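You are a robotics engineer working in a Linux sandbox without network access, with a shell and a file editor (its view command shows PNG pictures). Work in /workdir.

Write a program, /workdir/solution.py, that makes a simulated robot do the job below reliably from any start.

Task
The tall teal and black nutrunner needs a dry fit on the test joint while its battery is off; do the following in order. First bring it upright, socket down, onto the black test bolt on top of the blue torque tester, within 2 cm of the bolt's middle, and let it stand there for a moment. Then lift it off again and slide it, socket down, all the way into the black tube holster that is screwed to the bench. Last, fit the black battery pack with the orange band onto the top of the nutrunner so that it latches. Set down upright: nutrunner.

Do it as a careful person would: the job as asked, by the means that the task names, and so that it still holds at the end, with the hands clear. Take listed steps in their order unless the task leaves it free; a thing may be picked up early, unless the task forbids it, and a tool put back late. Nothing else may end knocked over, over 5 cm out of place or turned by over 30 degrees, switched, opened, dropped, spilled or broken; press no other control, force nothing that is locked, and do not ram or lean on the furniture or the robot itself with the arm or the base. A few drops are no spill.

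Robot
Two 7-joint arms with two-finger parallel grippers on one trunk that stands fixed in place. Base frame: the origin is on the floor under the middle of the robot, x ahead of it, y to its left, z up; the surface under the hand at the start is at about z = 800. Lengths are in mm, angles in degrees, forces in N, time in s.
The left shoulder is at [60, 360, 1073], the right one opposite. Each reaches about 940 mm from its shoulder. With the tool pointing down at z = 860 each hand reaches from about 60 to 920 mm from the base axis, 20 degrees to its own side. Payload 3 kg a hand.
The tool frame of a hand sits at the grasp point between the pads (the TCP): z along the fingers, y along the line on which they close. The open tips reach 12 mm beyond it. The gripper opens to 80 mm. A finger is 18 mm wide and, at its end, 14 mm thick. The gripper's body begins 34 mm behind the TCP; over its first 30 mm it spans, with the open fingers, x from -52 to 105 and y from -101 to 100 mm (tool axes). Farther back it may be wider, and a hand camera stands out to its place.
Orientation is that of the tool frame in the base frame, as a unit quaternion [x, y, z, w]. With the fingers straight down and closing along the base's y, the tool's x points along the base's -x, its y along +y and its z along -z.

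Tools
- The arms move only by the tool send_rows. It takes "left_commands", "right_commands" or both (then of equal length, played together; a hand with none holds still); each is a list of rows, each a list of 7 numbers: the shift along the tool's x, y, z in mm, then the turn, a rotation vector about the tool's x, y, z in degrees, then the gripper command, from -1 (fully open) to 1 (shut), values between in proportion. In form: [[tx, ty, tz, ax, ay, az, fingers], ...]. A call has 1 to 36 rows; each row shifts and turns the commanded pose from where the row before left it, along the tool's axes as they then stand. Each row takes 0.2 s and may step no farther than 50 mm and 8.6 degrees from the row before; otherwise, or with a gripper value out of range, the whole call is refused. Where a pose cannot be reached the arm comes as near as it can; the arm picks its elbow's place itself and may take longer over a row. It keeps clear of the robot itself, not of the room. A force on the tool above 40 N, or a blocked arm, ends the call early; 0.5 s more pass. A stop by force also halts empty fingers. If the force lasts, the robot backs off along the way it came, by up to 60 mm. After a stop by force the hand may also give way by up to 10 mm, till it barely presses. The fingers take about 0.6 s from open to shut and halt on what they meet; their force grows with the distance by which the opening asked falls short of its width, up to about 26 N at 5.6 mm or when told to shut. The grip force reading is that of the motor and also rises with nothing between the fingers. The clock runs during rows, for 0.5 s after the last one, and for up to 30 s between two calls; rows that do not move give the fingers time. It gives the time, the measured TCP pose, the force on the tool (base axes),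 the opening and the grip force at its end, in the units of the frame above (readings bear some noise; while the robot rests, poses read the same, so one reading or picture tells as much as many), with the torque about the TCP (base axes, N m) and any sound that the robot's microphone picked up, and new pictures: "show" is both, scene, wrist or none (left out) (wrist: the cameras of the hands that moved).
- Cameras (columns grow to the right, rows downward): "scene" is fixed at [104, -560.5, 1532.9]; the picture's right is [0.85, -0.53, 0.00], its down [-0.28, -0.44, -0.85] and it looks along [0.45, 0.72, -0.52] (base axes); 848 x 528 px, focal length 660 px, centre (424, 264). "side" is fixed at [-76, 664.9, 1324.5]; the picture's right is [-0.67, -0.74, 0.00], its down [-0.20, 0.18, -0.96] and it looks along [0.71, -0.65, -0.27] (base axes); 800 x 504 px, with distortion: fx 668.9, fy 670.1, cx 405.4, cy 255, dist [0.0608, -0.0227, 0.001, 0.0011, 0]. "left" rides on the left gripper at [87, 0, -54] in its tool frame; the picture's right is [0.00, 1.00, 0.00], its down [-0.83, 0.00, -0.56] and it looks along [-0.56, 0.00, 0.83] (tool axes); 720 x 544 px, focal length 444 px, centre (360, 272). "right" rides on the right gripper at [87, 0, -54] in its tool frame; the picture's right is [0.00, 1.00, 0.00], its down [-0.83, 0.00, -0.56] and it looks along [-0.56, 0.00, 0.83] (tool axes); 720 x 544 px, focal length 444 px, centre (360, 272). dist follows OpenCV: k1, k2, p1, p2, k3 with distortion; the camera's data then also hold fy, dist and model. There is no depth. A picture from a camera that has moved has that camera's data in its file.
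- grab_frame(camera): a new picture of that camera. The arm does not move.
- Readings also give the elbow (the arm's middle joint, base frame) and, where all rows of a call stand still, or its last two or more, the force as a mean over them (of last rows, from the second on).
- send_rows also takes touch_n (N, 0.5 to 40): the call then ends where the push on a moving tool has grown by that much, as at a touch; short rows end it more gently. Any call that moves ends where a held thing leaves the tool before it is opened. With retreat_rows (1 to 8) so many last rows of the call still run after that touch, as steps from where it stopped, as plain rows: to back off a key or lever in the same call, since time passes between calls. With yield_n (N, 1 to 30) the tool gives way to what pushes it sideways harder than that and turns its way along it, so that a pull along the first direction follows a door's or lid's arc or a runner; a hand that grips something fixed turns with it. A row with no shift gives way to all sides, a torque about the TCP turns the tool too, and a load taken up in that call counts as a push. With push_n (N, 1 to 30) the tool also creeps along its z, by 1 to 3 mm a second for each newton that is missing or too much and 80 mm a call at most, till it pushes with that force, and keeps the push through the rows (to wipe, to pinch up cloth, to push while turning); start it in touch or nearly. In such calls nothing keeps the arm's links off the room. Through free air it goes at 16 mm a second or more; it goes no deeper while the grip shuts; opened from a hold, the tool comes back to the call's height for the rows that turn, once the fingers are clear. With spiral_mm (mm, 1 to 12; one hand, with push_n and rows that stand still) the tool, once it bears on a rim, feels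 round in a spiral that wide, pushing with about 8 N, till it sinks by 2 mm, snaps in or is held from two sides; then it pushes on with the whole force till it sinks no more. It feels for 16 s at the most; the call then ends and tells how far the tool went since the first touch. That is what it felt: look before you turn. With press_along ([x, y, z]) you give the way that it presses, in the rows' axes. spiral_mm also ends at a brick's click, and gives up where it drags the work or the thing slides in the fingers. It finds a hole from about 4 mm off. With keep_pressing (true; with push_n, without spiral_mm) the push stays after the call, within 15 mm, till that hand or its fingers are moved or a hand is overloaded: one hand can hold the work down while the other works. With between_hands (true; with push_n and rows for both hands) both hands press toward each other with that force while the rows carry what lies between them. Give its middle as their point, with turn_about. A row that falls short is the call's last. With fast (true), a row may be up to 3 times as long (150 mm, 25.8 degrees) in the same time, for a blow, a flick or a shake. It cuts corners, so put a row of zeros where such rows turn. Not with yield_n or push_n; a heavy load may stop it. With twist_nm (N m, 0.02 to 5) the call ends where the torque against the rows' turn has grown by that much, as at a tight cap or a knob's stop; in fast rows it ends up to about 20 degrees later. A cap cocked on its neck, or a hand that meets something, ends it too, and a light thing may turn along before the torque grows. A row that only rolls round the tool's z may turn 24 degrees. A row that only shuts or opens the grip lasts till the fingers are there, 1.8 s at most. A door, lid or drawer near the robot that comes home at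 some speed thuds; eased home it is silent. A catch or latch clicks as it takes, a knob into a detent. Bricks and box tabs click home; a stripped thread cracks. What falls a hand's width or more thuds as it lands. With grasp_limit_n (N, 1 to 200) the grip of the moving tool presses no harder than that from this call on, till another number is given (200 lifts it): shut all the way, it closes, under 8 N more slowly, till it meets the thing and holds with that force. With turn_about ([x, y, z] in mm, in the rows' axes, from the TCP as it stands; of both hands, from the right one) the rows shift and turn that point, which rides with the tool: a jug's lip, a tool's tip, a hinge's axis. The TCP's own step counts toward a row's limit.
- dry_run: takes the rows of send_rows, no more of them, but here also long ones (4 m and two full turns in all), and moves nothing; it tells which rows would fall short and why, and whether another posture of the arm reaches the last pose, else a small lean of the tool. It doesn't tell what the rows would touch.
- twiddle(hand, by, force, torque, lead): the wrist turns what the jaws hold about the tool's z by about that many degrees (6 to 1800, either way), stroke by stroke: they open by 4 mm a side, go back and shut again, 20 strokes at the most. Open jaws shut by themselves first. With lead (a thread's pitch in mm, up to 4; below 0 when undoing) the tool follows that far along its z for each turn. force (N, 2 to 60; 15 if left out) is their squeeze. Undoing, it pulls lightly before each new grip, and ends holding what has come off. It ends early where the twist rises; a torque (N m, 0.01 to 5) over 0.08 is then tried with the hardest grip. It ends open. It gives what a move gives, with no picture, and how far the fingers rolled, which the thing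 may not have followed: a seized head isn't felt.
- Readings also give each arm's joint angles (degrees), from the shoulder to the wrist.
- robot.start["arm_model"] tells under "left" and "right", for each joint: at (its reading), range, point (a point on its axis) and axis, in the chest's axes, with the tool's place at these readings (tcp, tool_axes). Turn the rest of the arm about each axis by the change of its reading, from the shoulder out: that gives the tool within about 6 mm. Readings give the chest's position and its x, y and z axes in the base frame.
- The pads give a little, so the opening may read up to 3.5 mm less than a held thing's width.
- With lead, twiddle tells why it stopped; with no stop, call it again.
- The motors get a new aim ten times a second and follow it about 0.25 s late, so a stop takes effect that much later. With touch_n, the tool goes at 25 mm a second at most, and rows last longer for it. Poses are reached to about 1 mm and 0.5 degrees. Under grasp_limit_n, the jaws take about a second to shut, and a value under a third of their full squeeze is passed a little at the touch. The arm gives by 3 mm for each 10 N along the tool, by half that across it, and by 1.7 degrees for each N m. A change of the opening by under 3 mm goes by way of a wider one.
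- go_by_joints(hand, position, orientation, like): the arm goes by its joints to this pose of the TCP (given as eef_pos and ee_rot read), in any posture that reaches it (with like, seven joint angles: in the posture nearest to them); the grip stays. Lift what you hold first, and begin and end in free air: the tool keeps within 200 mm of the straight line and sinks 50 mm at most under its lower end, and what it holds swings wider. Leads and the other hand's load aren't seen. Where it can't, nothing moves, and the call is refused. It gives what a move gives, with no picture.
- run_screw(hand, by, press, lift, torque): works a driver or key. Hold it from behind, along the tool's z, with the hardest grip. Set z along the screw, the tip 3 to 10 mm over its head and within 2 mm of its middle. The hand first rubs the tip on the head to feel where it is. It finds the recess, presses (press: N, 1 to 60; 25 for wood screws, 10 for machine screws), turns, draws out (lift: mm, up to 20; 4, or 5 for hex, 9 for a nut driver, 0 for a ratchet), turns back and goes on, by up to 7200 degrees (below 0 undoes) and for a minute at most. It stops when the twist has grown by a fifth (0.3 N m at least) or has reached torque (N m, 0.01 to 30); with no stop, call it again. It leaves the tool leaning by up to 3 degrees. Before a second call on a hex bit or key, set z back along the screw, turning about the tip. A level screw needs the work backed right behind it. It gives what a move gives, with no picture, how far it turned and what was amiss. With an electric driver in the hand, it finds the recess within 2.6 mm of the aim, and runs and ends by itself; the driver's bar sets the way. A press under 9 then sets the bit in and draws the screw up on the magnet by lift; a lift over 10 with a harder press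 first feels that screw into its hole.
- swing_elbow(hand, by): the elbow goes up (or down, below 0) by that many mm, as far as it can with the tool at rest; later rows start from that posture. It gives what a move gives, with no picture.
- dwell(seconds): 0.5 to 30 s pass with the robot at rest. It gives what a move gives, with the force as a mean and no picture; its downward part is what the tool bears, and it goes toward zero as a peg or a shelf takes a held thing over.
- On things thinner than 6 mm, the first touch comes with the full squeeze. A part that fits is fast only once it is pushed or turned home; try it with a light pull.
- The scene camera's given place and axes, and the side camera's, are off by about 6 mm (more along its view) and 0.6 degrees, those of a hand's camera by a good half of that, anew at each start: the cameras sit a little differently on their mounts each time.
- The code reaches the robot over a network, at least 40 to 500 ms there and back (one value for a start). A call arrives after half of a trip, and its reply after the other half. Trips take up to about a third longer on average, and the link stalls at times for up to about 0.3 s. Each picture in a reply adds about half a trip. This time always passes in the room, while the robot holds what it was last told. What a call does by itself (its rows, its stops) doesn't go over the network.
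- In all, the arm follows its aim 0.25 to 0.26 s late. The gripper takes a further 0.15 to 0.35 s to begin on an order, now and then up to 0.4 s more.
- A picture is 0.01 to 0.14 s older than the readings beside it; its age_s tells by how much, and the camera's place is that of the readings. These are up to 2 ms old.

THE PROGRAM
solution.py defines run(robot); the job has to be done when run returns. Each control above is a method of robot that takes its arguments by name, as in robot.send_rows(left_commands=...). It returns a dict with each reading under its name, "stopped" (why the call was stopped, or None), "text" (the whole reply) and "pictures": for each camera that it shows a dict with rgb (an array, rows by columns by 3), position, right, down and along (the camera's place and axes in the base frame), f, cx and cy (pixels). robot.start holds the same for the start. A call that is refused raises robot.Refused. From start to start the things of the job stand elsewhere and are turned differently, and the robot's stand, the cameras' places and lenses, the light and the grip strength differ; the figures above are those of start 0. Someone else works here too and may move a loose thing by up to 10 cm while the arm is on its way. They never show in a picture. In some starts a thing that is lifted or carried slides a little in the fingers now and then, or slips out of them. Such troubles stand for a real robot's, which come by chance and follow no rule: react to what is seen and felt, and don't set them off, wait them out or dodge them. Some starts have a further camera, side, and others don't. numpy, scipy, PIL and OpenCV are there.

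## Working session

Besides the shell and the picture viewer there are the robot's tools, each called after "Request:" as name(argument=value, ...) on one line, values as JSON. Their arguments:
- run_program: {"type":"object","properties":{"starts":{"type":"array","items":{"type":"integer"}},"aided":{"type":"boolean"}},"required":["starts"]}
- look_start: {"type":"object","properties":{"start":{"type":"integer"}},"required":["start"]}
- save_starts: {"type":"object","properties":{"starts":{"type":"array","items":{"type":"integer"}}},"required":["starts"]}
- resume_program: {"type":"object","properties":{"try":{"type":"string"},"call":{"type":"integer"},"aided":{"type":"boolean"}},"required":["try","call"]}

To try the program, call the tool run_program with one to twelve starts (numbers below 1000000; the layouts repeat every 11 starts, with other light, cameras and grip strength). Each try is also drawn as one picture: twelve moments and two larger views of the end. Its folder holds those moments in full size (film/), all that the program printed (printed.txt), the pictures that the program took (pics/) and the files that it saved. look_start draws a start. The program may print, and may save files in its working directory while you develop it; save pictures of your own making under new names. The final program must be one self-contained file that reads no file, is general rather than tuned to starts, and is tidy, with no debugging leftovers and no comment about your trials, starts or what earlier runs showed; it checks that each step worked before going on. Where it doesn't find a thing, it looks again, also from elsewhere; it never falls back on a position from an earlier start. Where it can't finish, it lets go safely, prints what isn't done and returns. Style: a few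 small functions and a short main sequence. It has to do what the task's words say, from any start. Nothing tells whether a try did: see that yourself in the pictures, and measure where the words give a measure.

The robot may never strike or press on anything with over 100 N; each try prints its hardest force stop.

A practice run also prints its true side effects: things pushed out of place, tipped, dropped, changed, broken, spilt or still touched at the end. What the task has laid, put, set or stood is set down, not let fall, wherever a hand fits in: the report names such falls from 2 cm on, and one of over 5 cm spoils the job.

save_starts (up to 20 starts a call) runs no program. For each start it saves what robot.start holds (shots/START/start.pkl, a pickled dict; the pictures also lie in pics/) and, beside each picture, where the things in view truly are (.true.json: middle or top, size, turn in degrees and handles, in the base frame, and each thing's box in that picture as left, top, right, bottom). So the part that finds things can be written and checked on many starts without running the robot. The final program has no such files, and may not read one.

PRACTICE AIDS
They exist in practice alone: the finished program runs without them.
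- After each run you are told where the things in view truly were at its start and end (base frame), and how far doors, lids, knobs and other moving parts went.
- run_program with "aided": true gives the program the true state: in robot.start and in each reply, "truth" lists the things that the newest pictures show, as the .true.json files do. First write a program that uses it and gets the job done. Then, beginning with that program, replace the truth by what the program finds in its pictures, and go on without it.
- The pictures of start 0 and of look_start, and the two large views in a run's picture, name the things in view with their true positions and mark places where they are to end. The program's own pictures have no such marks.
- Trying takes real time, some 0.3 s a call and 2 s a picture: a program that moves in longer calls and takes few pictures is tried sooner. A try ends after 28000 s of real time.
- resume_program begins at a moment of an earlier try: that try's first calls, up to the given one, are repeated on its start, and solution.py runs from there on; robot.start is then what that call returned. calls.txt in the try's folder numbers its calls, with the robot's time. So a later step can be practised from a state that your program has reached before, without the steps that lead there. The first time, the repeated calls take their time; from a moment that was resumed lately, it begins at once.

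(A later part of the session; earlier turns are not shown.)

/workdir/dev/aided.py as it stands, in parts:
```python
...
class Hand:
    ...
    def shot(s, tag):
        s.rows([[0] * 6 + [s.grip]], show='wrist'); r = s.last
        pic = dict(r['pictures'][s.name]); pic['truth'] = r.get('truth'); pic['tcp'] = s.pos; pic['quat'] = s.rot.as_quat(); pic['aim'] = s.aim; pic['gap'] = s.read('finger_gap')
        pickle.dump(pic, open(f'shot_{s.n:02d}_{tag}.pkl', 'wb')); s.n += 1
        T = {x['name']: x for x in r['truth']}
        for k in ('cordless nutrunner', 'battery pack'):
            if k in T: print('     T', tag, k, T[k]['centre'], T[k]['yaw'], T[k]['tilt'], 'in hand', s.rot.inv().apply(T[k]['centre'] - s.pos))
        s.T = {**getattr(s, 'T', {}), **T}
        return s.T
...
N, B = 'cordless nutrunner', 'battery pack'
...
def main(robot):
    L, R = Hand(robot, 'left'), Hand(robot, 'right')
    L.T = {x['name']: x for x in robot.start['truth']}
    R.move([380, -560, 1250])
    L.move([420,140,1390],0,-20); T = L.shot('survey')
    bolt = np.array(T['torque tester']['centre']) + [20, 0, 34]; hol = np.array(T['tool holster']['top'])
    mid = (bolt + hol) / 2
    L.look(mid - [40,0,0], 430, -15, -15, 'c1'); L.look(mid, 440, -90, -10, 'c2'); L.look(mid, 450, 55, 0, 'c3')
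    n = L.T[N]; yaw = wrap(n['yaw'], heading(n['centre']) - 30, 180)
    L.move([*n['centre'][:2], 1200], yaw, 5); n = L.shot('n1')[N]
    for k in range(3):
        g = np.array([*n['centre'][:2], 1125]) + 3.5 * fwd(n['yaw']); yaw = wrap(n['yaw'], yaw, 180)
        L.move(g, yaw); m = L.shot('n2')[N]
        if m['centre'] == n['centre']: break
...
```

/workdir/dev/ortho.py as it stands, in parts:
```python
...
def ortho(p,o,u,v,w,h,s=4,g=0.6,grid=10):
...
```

View /workdir/pics/a.png

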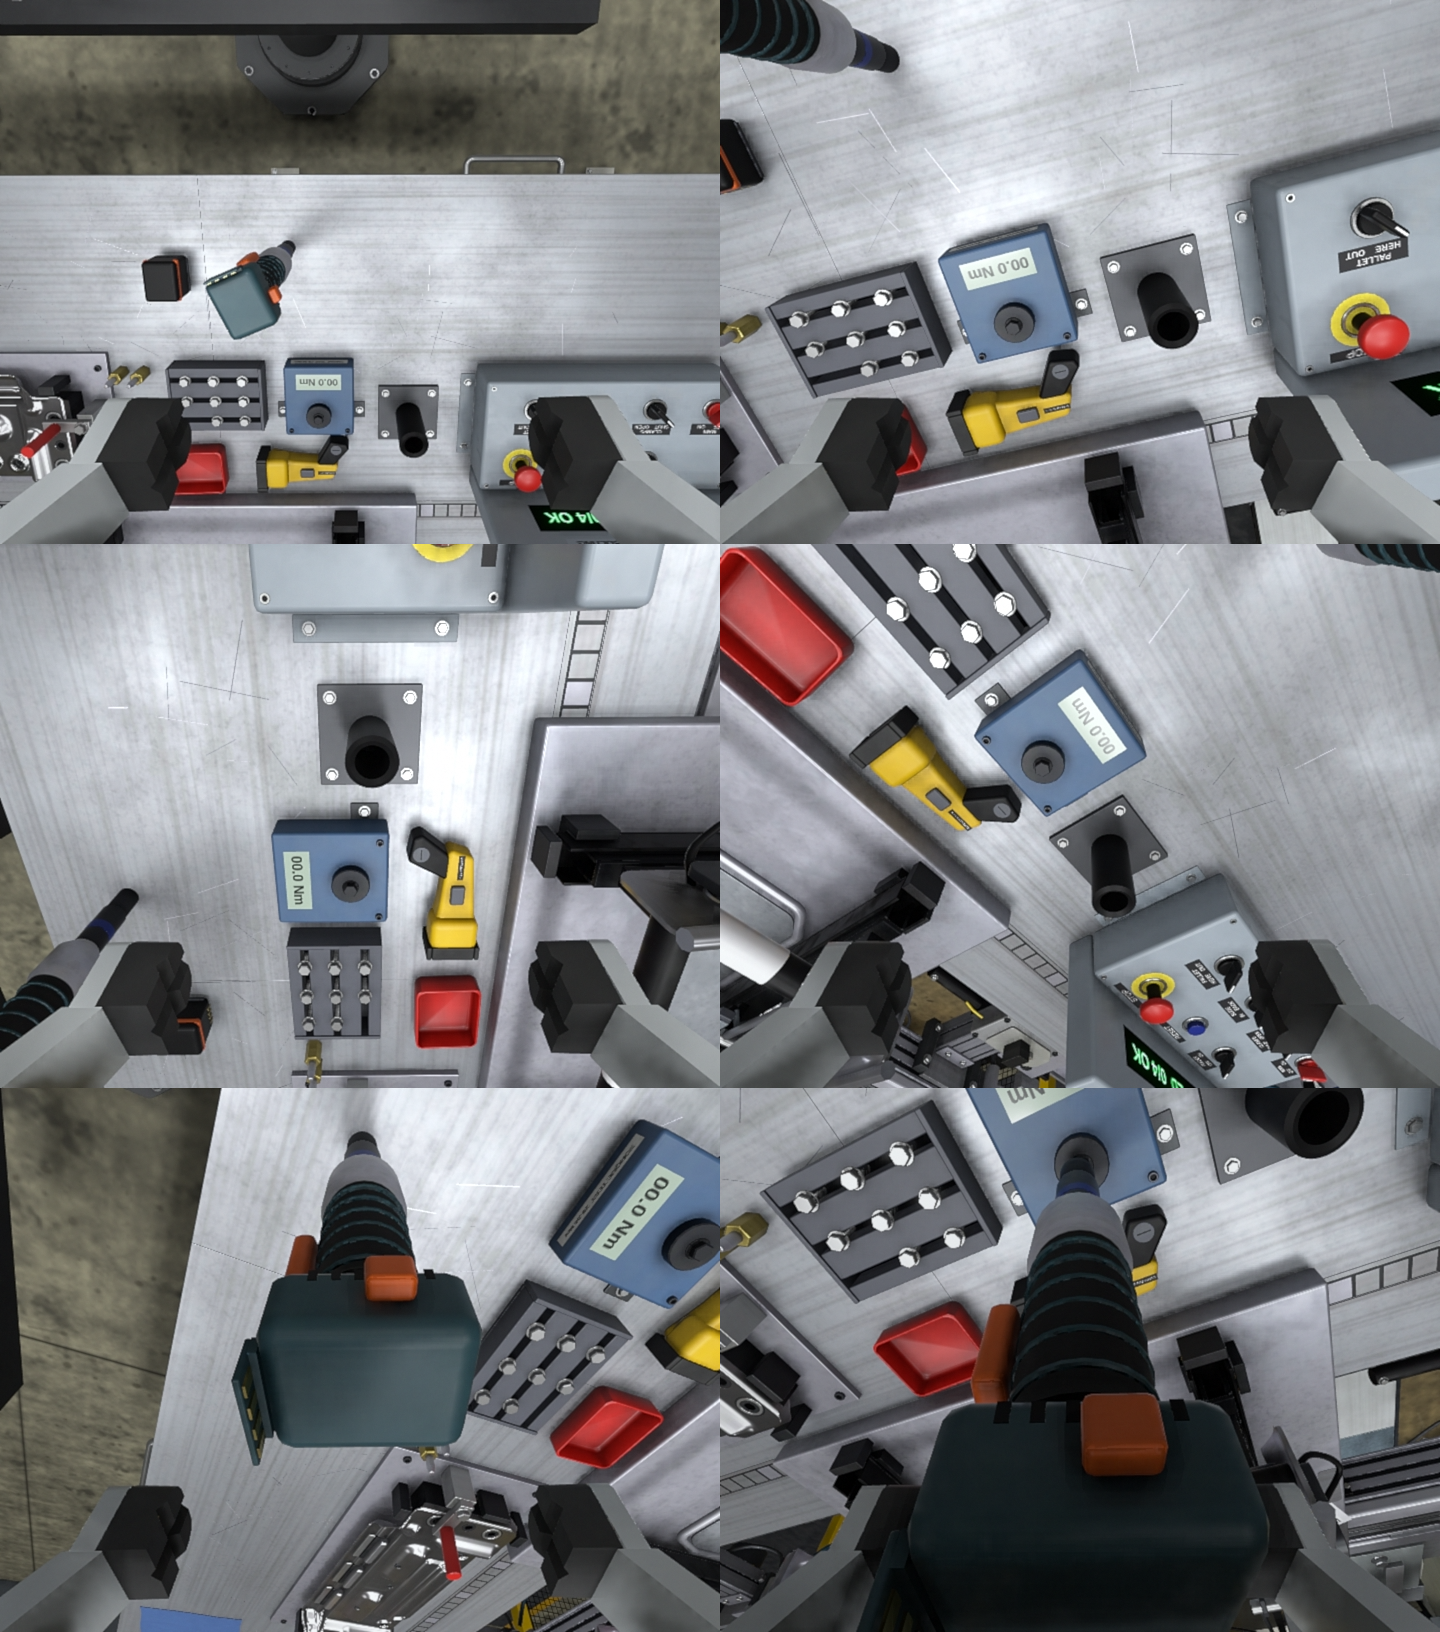

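```bash
cd /workdir && python3 -c "
from dev.ortho import *
from scipy.spatial.transform import Rotation as Rot
def L(t,r='003',x=[-0.11,0.9,2.3,-0.275,0.117,-0.462]):
    p=pickle.load(open(f'runs/{r}_start0/shot_{t}.pkl','rb')); x=np.array(x)
    C=np.stack([p['right'],p['down'],p['along']],1); p['position']=p['position']+C@x[:3]
    p['right'],p['down'],p['along']=(C@Rot.from_rotvec(x[3:],degrees=True).as_matrix()).T
    return p
X,Y,Z=np.eye(3)
A=np.hstack([ortho(L('tes'),[700,75,842],-Y,-X,140,160,5),ortho(L('hol2'),[720,220,805],-Y,-X,140,160,5),ortho(L('hol2'),[720,220,892],-Y,-X,80,160,5)])
z=np.zeros(6)
u=np.array([np.sin(np.radians(50)),-np.cos(np.radians(50)),0])
t=np.radians(11); ax=np.array([0,-np.sin(t),np.cos(t)])
B=np.hstack([ortho(L('rim','011',z),[720,220,870],u,-Z,140,160,5),ortho(L('b','007',z),[700,75,870],u,-Z,140,160,5),ortho(L('below','006',z),np.array([449,254,1198])+70*ax,X,-ax,80,160,5)])
cv2.imwrite('pics/a.png',np.vstack([A,B]))
"
```

```text
(no output)
```

View /workdir/pics/a.png

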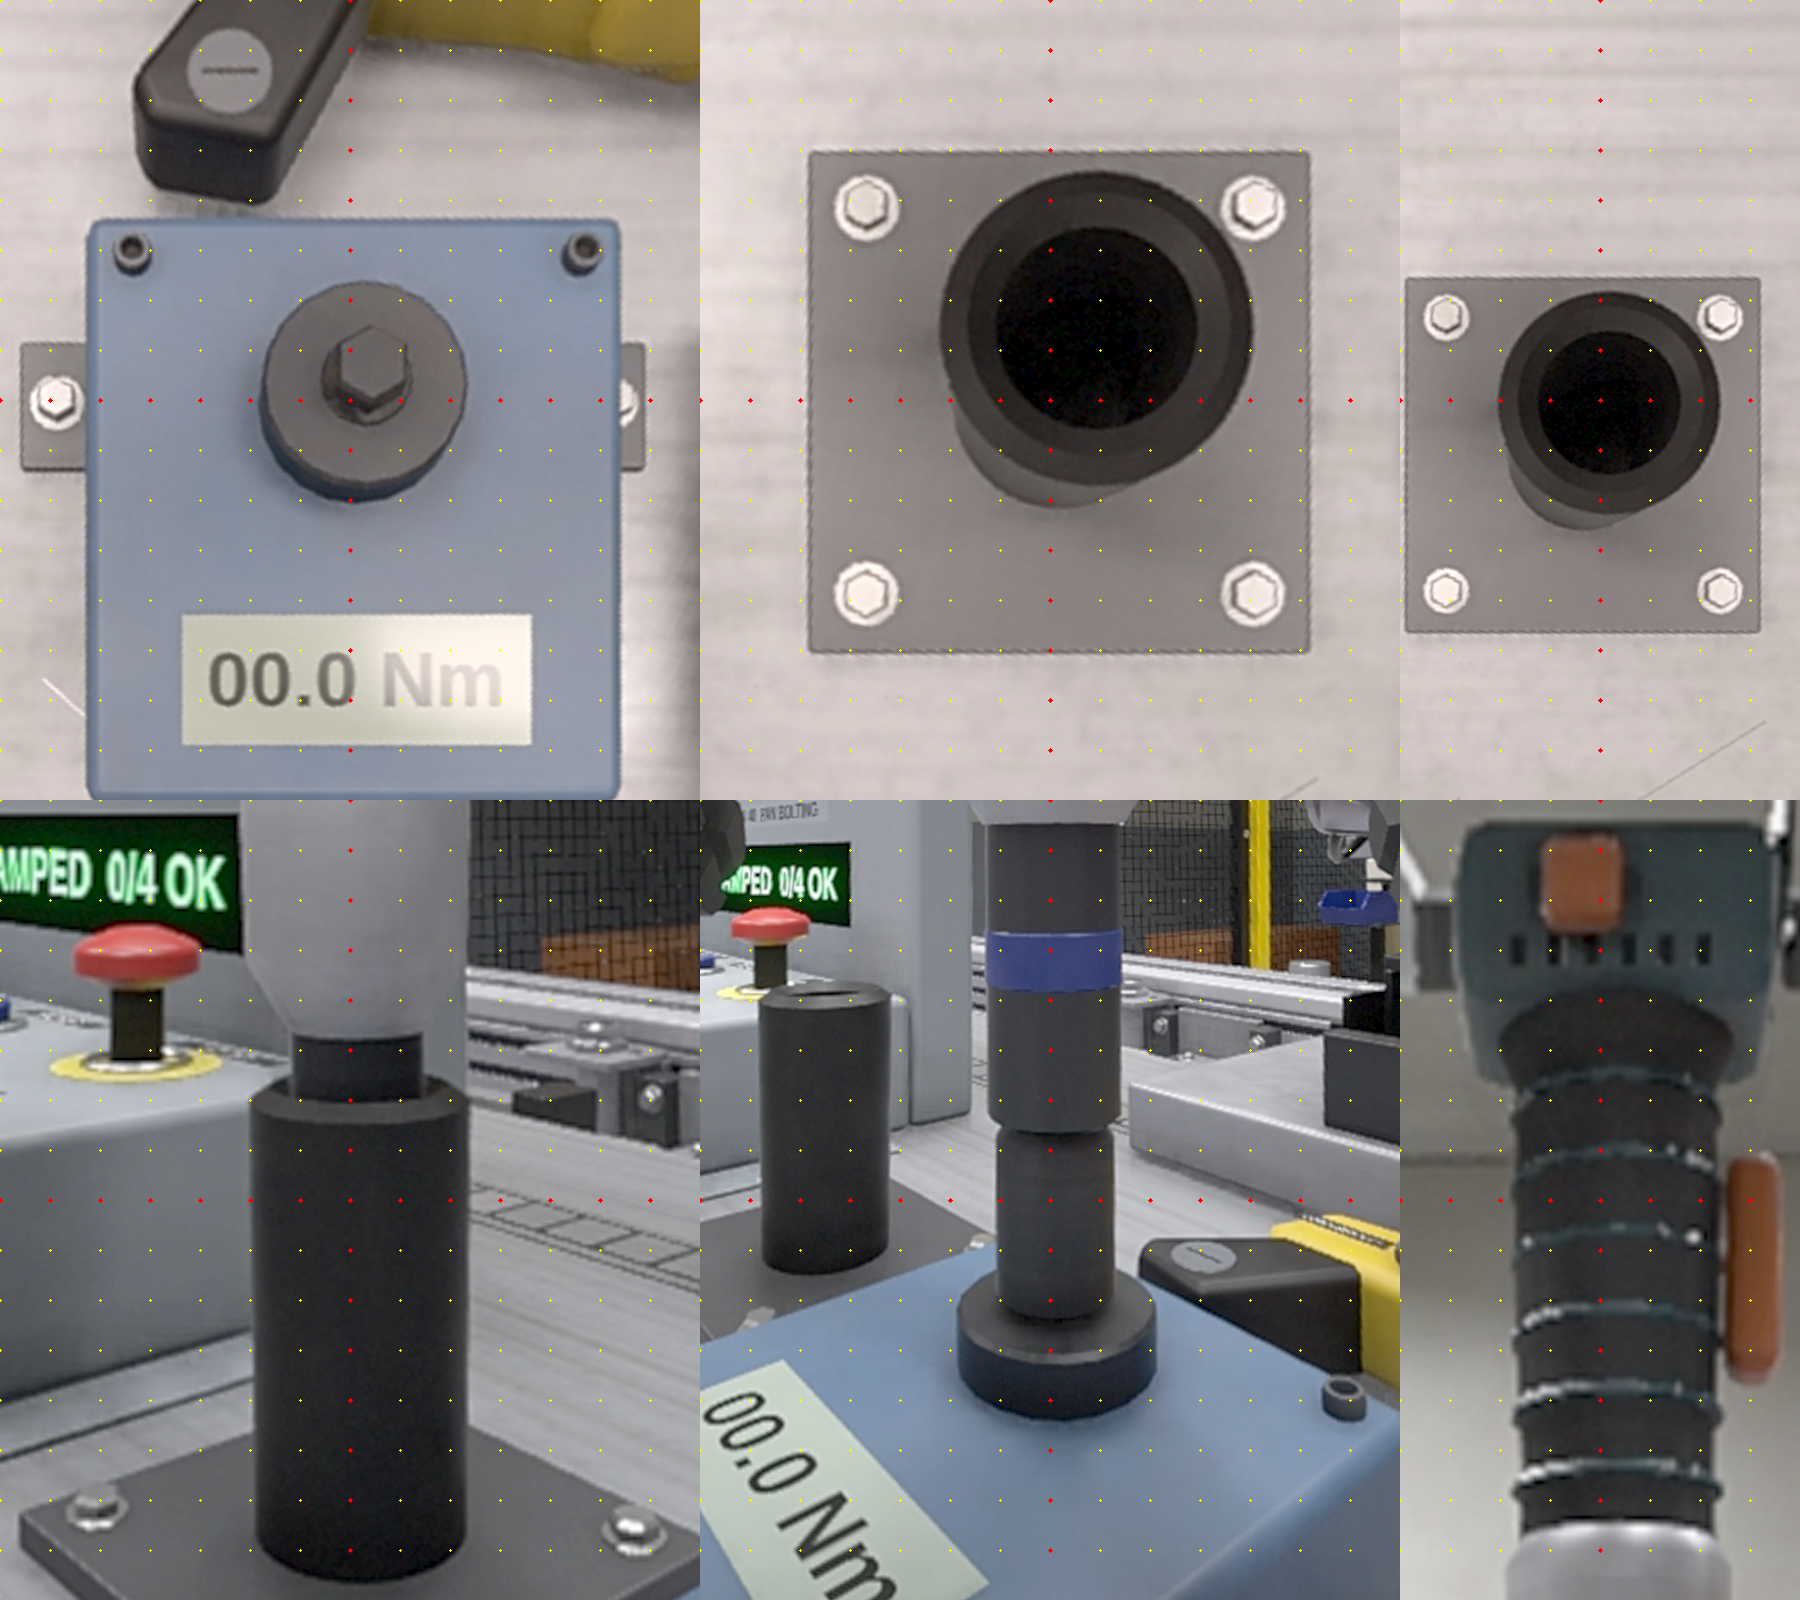

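```bash
cd /workdir && cat > dev/vision.py <<'EOF'
"""Dry-fit the nutrunner on the test bolt, holster it and latch its battery on.

The left arm does the job. Things are found by fitting outline models to the
pictures of its hand camera. Lengths are in mm, angles in degrees, forces in N.
"""
from collections import namedtuple
from itertools import product

import cv2
import numpy as np
from scipy.spatial.transform import Rotation

X, Y, Z = np.eye(3)


# ---------------------------------------------------------------- geometry

def turn(axes, *angles):
    return Rotation.from_euler(axes, np.squeeze(angles), degrees=True).as_matrix()


def spin(vector):
    return Rotation.from_rotvec(vector, degrees=True).as_matrix()


def wrap(angle, middle=0.0, span=360.0):
    return (angle - middle + span / 2) % span - span / 2 + middle


def bearing(vector):
    return np.degrees(np.arctan2(vector[1], vector[0]))


class Pose:
    """A place p and axes R; call it to carry points out of its frame."""

    def __init__(self, p=(0, 0, 0), R=np.eye(3)):
        self.p, self.R = np.array(p, float), R

    def __call__(self, points):
        return np.asarray(points) @ self.R.T + self.p

    def __mul__(self, other):
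        return Pose(self(other.p), self.R @ other.R)

    def __add__(self, shift):
        return Pose(self.p + shift, self.R)

    def inverse(self):
        return Pose(-self.p @ self.R, self.R.T)

    @property
    def yaw(self):
        return bearing(self.R[:, 1]) - 90

    @property
    def tilt(self):
        return np.degrees(np.arccos(np.clip(self.R[2, 2], -1, 1)))


def upright(p, yaw):
    return Pose(p, turn("Z", yaw))


# ---------------------------------------------------------------- shapes

def lathe(*profile, at=(0, 0)):
    """Points of a round part, from (radius, height) pairs."""
    a = np.linspace(0, 2 * np.pi, 40, endpoint=False)
    return np.vstack([np.c_[at[0] + r * np.cos(a), at[1] + r * np.sin(a), 0 * a + z] for r, z in profile])


def block(x, y, z, rounding=0.0):
    """Points of a box with rounded edges, from its three spans."""
    ball = np.array([d for d in product((-1, -0.4, 0, 0.4, 1), repeat=3) if max(map(abs, d)) == 1])
    ball = rounding * ball / np.linalg.norm(ball, axis=1, keepdims=True)
    middle, half = np.mean([x, y, z], axis=1), np.ptp([x, y, z], axis=1) / 2 - rounding
    corners = [middle + half * s + ball[(ball * s >= 0).all(axis=1)] for s in product((-1, 1), repeat=3)]
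    return np.unique(np.vstack(corners), axis=0)


# A thing is a set of convex parts round the middle of its foot; a part hides those of
# its own and of lower layers. Colours are relative to the bench top.
Part = namedtuple("Part", "layer colour points")
Thing = namedtuple("Thing", "name anchor parts")
BLACK, DARK, GREY, PALE = (0.17, 0.17, 0.17), (0.45, 0.45, 0.45), (0.65, 0.65, 0.68), (1, 1, 1)
TEAL, ORANGE, BLUE = (0.27, 0.38, 0.39), (0.75, 0.35, 0.19), (0.39, 0.53, 0.71)

# The contact plate and the trigger are on the +y side, the direction switch on the +x side.
NUTRUNNER = Thing("nutrunner", (0, 0, 240), [
    Part(0, BLACK, lathe((11.3, 0), (11.8, 1), (11.8, 33))),
    Part(0, BLACK, lathe((13.2, 33), (13.2, 92))),
    Part(1, GREY, lathe((15, 92), (21.5, 104), (22.5, 136), (21, 140))),
    Part(2, BLACK, lathe((19.5, 140), (20.5, 244))),
    Part(2, ORANGE, block((-8, 8), (20, 32), (176, 224), 4)),
    Part(3, TEAL, block((-25, 25), (-31, 31), (244, 280), 6)),
    Part(3, TEAL, block((-17, 17), (34, 37), (273, 289))),
    Part(3, ORANGE, block((25, 33), (-12.5, 0.5), (255, 269), 2))])
# The battery's contacts are on its +y end.
BATTERY = Thing("battery", (0, 0, 40), [
    Part(0, BLACK, block((-25, 25), (-31, 31), (0, 42), 5)),
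    Part(1, ORANGE, block((-25.5, 25.5), (-31.5, 31.5), (36, 42), 2.5)),
    Part(1, BLACK, block((-25, 25), (-31, 31), (38, 52), 5))])
# The tester's frame lies under its test bolt.
TESTER = Thing("torque tester", (0, -20, 42), [
    Part(0, BLUE, block((-55, 55), (-80, 40), (0, 42), 4)),
    Part(1, PALE, block((-35, 35), (-69, -43), (42, 42.4))),
    Part(1, DARK, lathe((20, 42), (20, 51), (19, 52)))])
HOLSTER = Thing("holster", (0, 0, 20), [
    Part(0, DARK, block((-50, 50), (-50, 50), (0, 6))),
    *[Part(1, PALE, lathe((6.5, 6), (6.5, 7), (4.5, 11), at=at)) for at in product((-39, 39), repeat=2)],
    Part(2, BLACK, lathe((21.5, 6), (21.5, 90), (18, 92)))])


# ---------------------------------------------------------------- vision

def features(rgb):
    """Lightness and two hues of colours that are relative to the bench top."""
    r, g, b = np.moveaxis(np.asarray(rgb, np.float32), -1, 0)
    light = (r + g + b) / 3
    return np.stack([np.minimum(light, 0.85), 1.2 * (r - g) / (light + 0.15), 1.2 * (b - g) / (light + 0.15)], -1)


def fill(image, pixels, value):
    cv2.fillConvexPoly(image, cv2.convexHull(np.round(8 * pixels).astype(np.int32)), value, shift=3)


class View:
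    """A picture of the hand camera, with the camera's corrected pose."""

    def __init__(self, picture, mount, tool, gap):
        axes = np.c_[picture["right"], picture["down"], picture["along"]]
        self.camera = Pose(picture["position"], Rotation.from_matrix(axes).as_matrix()) * mount
        self.f, self.centre = picture["f"], np.array([picture["cx"], picture["cy"]]) - 0.5
        self.rgb = picture["rgb"].astype(np.float32)
        light = self.rgb.mean(axis=2)
        low, high = np.percentile(light, [65, 90])
        self.rgb /= np.median(self.rgb[(light >= low) & (light <= high)], axis=0) + 1
        self.soft = cv2.GaussianBlur(self.rgb, (0, 0), 0.8)
        self.clear = np.ones(light.shape, np.uint8)
        for side in (-1, 1):
            finger = np.vstack([block((-11, 11), (-3, 17), (0, 15)), block((-13, 13), (0, 32), (-34, -25))])
            fill(self.clear, self.project(tool((finger + Y * gap / 2) * (1, side, 1))), 0)

    def project(self, points):
        local = self.camera.inverse()(points)
        return self.centre + self.f * local[..., :2] / np.maximum(local[..., 2:], 10)

    def onto(self, pixel, z):
        """The point at height z that a pixel shows."""
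        ray = self.camera.R @ np.r_[(pixel - self.centre) / self.f, 1]
        return self.camera.p + ray * (z - self.camera.p[2]) / min(ray[2], -0.05)

    def hide(self, thing, pose):
        for part in thing.parts:
            fill(self.clear, self.project(pose(part.points * (1.15, 1.15, 1))), 0)


def sample(image, pixels):
    return cv2.remap(image, pixels.astype(np.float32), None, cv2.INTER_LINEAR)


def outline(view, thing, pose):
    """Points on the visible outlines of a thing's parts, and their normals in the picture."""
    rims = []
    for part in thing.parts:
        points = pose(part.points)
        pixels = view.project(points)
        ring = cv2.convexHull(pixels.astype(np.float32), returnPoints=False)[:, 0]
        ring = np.r_[ring, ring[0]]
        sides = np.diff(pixels[ring], axis=0)
        lengths = np.linalg.norm(sides, axis=1) + 1e-9
        normals = sides[:, ::-1] * (1, -1) / lengths[:, None]
        rims.append((part, points[ring], lengths, normals, (normals * pixels[ring[:-1]]).sum(axis=1)))
    found = []
    for part, corners, lengths, normals, _ in rims:
        marks = np.r_[0, np.cumsum(lengths)]
        steps = np.linspace(0, marks[-1], int(np.clip(marks[-1] / 3, 8, 160)), endpoint=False)
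        points = np.stack([np.interp(steps, marks, c) for c in corners.T], axis=1)
        pixels = view.project(points)
        seen = sample(view.clear, pixels[None])[0] > 0
        for other, _, _, walls, offsets in rims:
            if other is not part and other.layer >= part.layer:
                seen &= (pixels @ walls.T - offsets).max(axis=1) > 1
        found.append(np.c_[points, normals[np.searchsorted(marks, steps, "right") - 1]][seen])
    return np.hsplit(np.vstack(found), [3])


def edges(view, points, normals, reach):
    """For outline points, the distance in pixels to an edge within about reach mm, and how clear it is."""
    width = np.clip(reach * view.f / np.linalg.norm(points - view.camera.p, axis=1), 2, 30)[:, None]
    steps = np.arange(-2 * np.ceil(width.max()), 2 * np.ceil(width.max()) + 0.1, 0.5)
    pixels = view.project(points)[:, None] + steps[:, None] * normals[:, None]
    along = normals[:, None, ::-1] * (1, -1)
    colours = sum(sample(view.soft, pixels + k * along) for k in (-1.5, 0, 1.5)) / 3
    slope = np.linalg.norm(np.gradient(colours, 0.5, axis=1), axis=2)
    contrast = slope / (colours.mean(axis=2) + 0.15) * cv2.erode(sample(view.clear, pixels), np.ones((1, 7)))
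    peak = (slope > np.roll(slope, 1, axis=1)) & (slope >= np.roll(slope, -1, axis=1))
    merit = peak * np.minimum(contrast, 0.6) * np.exp(-(steps / width) ** 2)
    row, best = np.arange(len(points)), merit[:, 1:-1].argmax(axis=1) + 1
    before, at, after = (slope[row, best + k] for k in (-1, 0, 1))
    fine = np.clip(0.25 * (after - before) / np.maximum(2 * at - before - after, 1e-6), -0.25, 0.25)
    return steps[best] + fine, np.clip(contrast[row, best] / 0.15 - 0.25, 0, 1), width[:, 0]


def edge_terms(view, thing, pose, reach):
    """Edge distances, their weights and scales, and their slopes by the thing's and the camera's pose."""
    points, normals = outline(view, thing, pose)
    if not len(points):
        return np.zeros((0, 15))
    local = view.camera.inverse()(points)
    slope = np.c_[normals, -(normals * local[:, :2]).sum(axis=1) / local[:, 2]] * view.f / local[:, 2:]
    outer = slope @ view.camera.R.T
    return np.c_[np.transpose(edges(view, points, normals, reach)),
                 outer, np.radians(np.cross(points - pose(thing.anchor), outer)),
                 -slope, -np.radians(np.cross(local, slope))]


def fit(views, things, poses, slack, mount_slack=np.zeros(6), reaches=(6, 4, 2.5, 1.5, 1, 0.7)):
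    """Fit the things' outlines to the views. Slack is how far each may shift and turn.

    Returns their poses and the correction of the camera's mount, which the views take on.
    """
    poses, mount = list(poses), Pose()
    slack = np.r_[np.tile(slack, len(things)), mount_slack]
    moved = np.zeros(len(slack))
    for reach in reaches:
        rows = []
        for view, (k, thing) in product(views, enumerate(things)):
            terms = edge_terms(view, thing, poses[k], reach)
            rows.append(np.c_[terms[:, :3], np.kron(np.eye(len(things))[k], terms[:, 3:9]), terms[:, 9:]])
        rows = np.vstack(rows)
        (miss, clear, width), slopes, step = rows[:, :3].T, rows[:, 3:] * slack, 0 * moved
        for scale in (1, 0.6, 0.4, 0.3):
            weighted = slopes.T * clear / (1 + ((miss - slopes @ step) / (scale * width)) ** 2) / width ** 2
            step = np.linalg.solve(weighted @ slopes + np.eye(len(slack)), weighted @ miss - moved)
        moved += step
        *changes, camera = [Pose(d[:3], spin(d[3:])) for d in (step * slack).reshape(-1, 6)]
        for k, change in enumerate(changes):
            pivot = poses[k](things[k].anchor)
            poses[k] = change * (poses[k] + -pivot) + pivot
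        mount = mount * camera
        for view in views:
            view.camera = view.camera * camera
    return poses, mount


def support(view, thing, pose):
    """The share of a thing's visible outline that lies on edges of the picture."""
    miss, clear, width = edge_terms(view, thing, pose, 1)[:, :3].T
    return (np.sqrt(clear) * (abs(miss) < 0.5 * width)).sum() / max(len(miss), 45)


def match(view, thing, pose, radius):
    """Slide a drawing of the thing over the picture, up to radius pixels; the likeness and the best pose."""
    anchor = pose(thing.anchor)
    zoom = 1 / np.clip(np.round(3 * view.f / np.linalg.norm(anchor - view.camera.p)), 2, 8)
    shapes = [(view.project(pose(part.points)) + 0.5) * zoom - 0.5 for part in thing.parts]
    if zoom not in view.small:
        full = features(np.where(view.clear[..., None], view.rgb, DARK))
        view.small[zoom] = cv2.resize(full, None, fx=zoom, fy=zoom, interpolation=cv2.INTER_AREA)
    corner = np.floor(np.vstack(shapes).min(axis=0)).clip(-60, 400) - 5
    size = (np.vstack(shapes).max(axis=0) - corner + 6).clip(12, 300).astype(int)
    drawing, inside = np.tile(features(PALE), (size[1], size[0], 1)), np.zeros(size[::-1], np.float32)
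    for part, shape in zip(thing.parts, shapes):
        fill(drawing, shape - corner, features(part.colour).tolist())
        fill(inside, shape - corner, 1)
    weight = np.repeat(cv2.dilate(inside, np.ones((7, 7)))[..., None], 3, axis=2)
    margin = int(radius * zoom) + 1
    patch = cv2.warpAffine(view.small[zoom], np.c_[np.eye(2), margin - corner], tuple(size + 2 * margin),
                           borderValue=features(DARK).tolist())
    misfit, _, place, _ = cv2.minMaxLoc(cv2.matchTemplate(patch, drawing, cv2.TM_SQDIFF, mask=weight))
    blank = (weight * (drawing - features(PALE)) ** 2).sum()
    pixel = view.project(anchor) + (np.array(place) - margin) / zoom
    return 1 - (misfit + 1) / (blank + 1), pose + (view.onto(pixel, anchor[2]) - anchor)


ON_BENCH = np.array([20, 20, 0.3, 0.05, 0.05, 20])


def refine(view, thing, guesses, radius, slack=ON_BENCH):
    """The best fit of a thing near any of the guessed poses, or None if none is convincing."""
    ranked = sorted((match(view, thing, g, radius) for g in guesses), key=lambda m: -m[0])
    scored = []
    for _, pose in ranked[:8]:
        (pose,), _ = fit([view], [thing], [match(view, thing, pose, 15)[1]], slack)
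        scored.append((support(view, thing, pose), match(view, thing, pose, 0)[0], pose))
    share, likeness, pose = max(scored, key=lambda s: s[0] + s[1], default=(0, 0, None))
    DEBUG('refine', thing.name, share, likeness, pose)
    return pose if share > 0.6 and likeness > 0.6 else None


def search(view, thing, postures, slack=ON_BENCH):
    """Look all over a picture for a thing in any of the postures."""
    guesses = []
    for pixel, posture in product(product(range(45, 720, 90), range(45, 544, 90)), postures):
        anchor = posture(thing.anchor)
        place = view.onto(pixel, anchor[2])
        if 150 < place[0] < 950 and abs(place[1]) < 750:
            guesses.append(posture + (place - anchor))
    return refine(view, thing, guesses, 48, slack)


EOF
sed -i 's/        self.soft = cv2.GaussianBlur(self.rgb, (0, 0), 0.8)/        self.soft, self.small = cv2.GaussianBlur(self.rgb, (0, 0), 0.8), {}/' dev/vision.py
cat > dev/vt.py <<'EOF'
import sys,pickle,glob,time,json,builtins
sys.path.insert(0,'/workdir/dev')
import numpy as np
np.set_printoptions(precision=2,suppress=True,linewidth=180)
def fmt(a):
    if hasattr(a,'tilt'): return f'{a.p} yaw {wrap(a.yaw):.1f} tilt {a.tilt:.1f}'
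    if isinstance(a,(float,np.floating)): return f'{a:.2f}'
    return str(a)
LOG=[]
def DEBUG(*a):
    LOG.append(a)
    if builtins.VERB: print('  ',*map(fmt,a))
builtins.DEBUG=DEBUG; builtins.VERB=True
from vision import *
import vision
def load(f,mount=Pose()):
    p=pickle.load(open(f,'rb'))
    if p['rgb'].ndim==1: p['rgb']=cv2.imdecode(p['rgb'],1)
    tool=Pose(p['tcp'],Rotation.from_quat(p['quat']).as_matrix())
    v=View(p,mount,tool,float(p.get('gap',80))); v.raw=p['rgb']; v.tool=tool; v.T={t['name']:t for t in p.get('truth') or []}; v.file=f
    return v
def true_pose(T,thing):
    if thing is NUTRUNNER: t=T['cordless nutrunner']; return upright(np.array(t['centre'])-140*Z,t['yaw'])
    if thing is BATTERY: t=T['battery pack']; return upright(np.array(t['centre'])-26*Z,t['yaw'])
    if thing is TESTER: t=T['torque tester']; return upright(np.array(t['centre'])+[20,0,-26],t['yaw'])
    t=T['tool holster']; return upright(np.array(t['top'])-12*Z,t['yaw'])
def draw(v,items,z=3,crop=True,size=(600,600)):
    im=cv2.resize((255*(v.raw[:,:,::-1]/255.)**.65).astype(np.uint8),None,fx=z,fy=z,interpolation=cv2.INTER_CUBIC); A=[]
    for th,po in items:
        P,n=outline(v,th,po)
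        if not len(P): continue
        m,c,w=edges(v,P,n,1); q=(v.project(P)+.5)*z-.5; A.append(q)
        for a,mm,cc,ww in zip(q,m,c,w): cv2.circle(im,tuple(np.round(a).astype(int)),2,(0,255,0) if abs(mm)<.5*ww and cc>.2 else (0,0,255),-1)
    if crop and A:
        A=np.vstack(A); c=(A.min(0)+A.max(0))/2; h=np.ptp(A,axis=0).max()+40
        s=size[0]/h; return cv2.warpAffine(im,np.array([[s,0,size[0]/2-s*c[0]],[0,s,size[1]/2-s*c[1]]]),size,flags=cv2.INTER_AREA)
    return cv2.resize(im,size,interpolation=cv2.INTER_AREA)
def sheet(ims,n=3,f='a'):
    while len(ims)%n: ims.append(ims[0]*0)
    cv2.imwrite(f'/workdir/pics/{f}.png',np.vstack([np.hstack(ims[i:i+n]) for i in range(0,len(ims),n)]))
def mv(m): return np.r_[m.p,Rotation.from_matrix(m.R).as_rotvec(degrees=True)]
EOF
cat > dev/t1.py <<'EOF'
from vt import *
F=sorted(glob.glob('/workdir/runs/014_start3/shot_*')); V=[load(f) for f in F[:14]]
TH=[TESTER,HOLSTER,NUTRUNNER,BATTERY]; P=[]
for th in TH:
    t=time.time(); P.append(search(V[0],th,[upright(800*Z,a) for a in range(0,360,20)])); print(time.time()-t)
for v in V[:5]: v.hide(NUTRUNNER,P[2])
(a,b),m=fit(V[:4],TH[:2],P[:2],np.array([20,20,3,.01,.01,20]),np.array([3,3,3,.35,.35,.35]))
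print(fmt(a),fmt(b),mv(m),[support(v,th,p) for v in V[:4] for th,p in zip(TH,(a,b))])
V=[load(f,m) for f in F[:14]]
ims=[draw(V[1],[(TESTER,a)]),draw(V[3],[(HOLSTER,b)])]
for k in (4,5):
    n=refine(V[k],NUTRUNNER,[P[2]],30); ims.append(draw(V[k],[(NUTRUNNER,n or P[2])]))
bb=refine(V[6],BATTERY,[P[3]],30); ims.append(draw(V[6],[(BATTERY,bb or P[3])]))
h=V[7].tool.inverse()*n
for k in (7,8,9,10,11):
    (q,),_=fit([V[k]],[NUTRUNNER],[V[k].tool*h],np.array([3,3,3,3,3,1.])); h=V[k].tool.inverse()*q
    print(fmt(q),q([0,0,140]),V[k].T['cordless nutrunner']['centre'],support(V[k],NUTRUNNER,q),h.p,h([0,0,267]))
    if k==9: ims.append(draw(V[k],[(NUTRUNNER,q)]))
sheet(ims)
EOF
cd dev && python3 t1.py
```

```text
   refine torque tester 0.96 0.65 [751.68  76.48 799.99] yaw -90.0 tilt 0.0
3.9980521202087402
   refine holster 0.99 0.92 [772.75 222.08 800.  ] yaw 90.4 tilt 0.0
3.6371686458587646
   refine nutrunner 0.63 0.69 [489.91  30.9  799.96] yaw 115.7 tilt 0.0
3.310520887374878
   refine battery 0.84 0.77 [ 531.97 -148.73  799.99] yaw 90.9 tilt 0.0
2.8441386222839355
[750.9   75.73 797.04] yaw -89.9 tilt 0.0 [770.52 221.51 799.78] yaw 90.1 tilt 0.0 [ 0.98  1.15 -0.07  0.22 -0.08  0.09] [np.float64(0.9513847885872986), np.float64(0.9722222222222222), np.float64(0.9126630774778628), np.float64(0.8857273774823555), np.float64(0.9517457239824653), np.float64(0.8821138211382114), np.float64(0.9301288779627835), np.float64(0.8814432989690721)]
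   refine nutrunner 0.55 0.69 [488.93  32.28 799.8 ] yaw 114.0 tilt 0.0
   refine nutrunner 0.54 0.79 [488.95  32.13 799.65] yaw 114.1 tilt 0.0
   refine battery 0.18 0.03 [533.77 -86.85 800.  ] yaw 99.0 tilt 0.0Traceback (most recent call last):
  File "/workdir/dev/t1.py", line 14, in <module>
    h=V[7].tool.inverse()*n
      ~~~~~~~~~~~~~~~~~~~^~
  File "/workdir/dev/vision.py", line 44, in __mul__
    return Pose(self(other.p), self.R @ other.R)
                     ^^^^^^^
AttributeError: 'NoneType' object has no attribute 'p'
```

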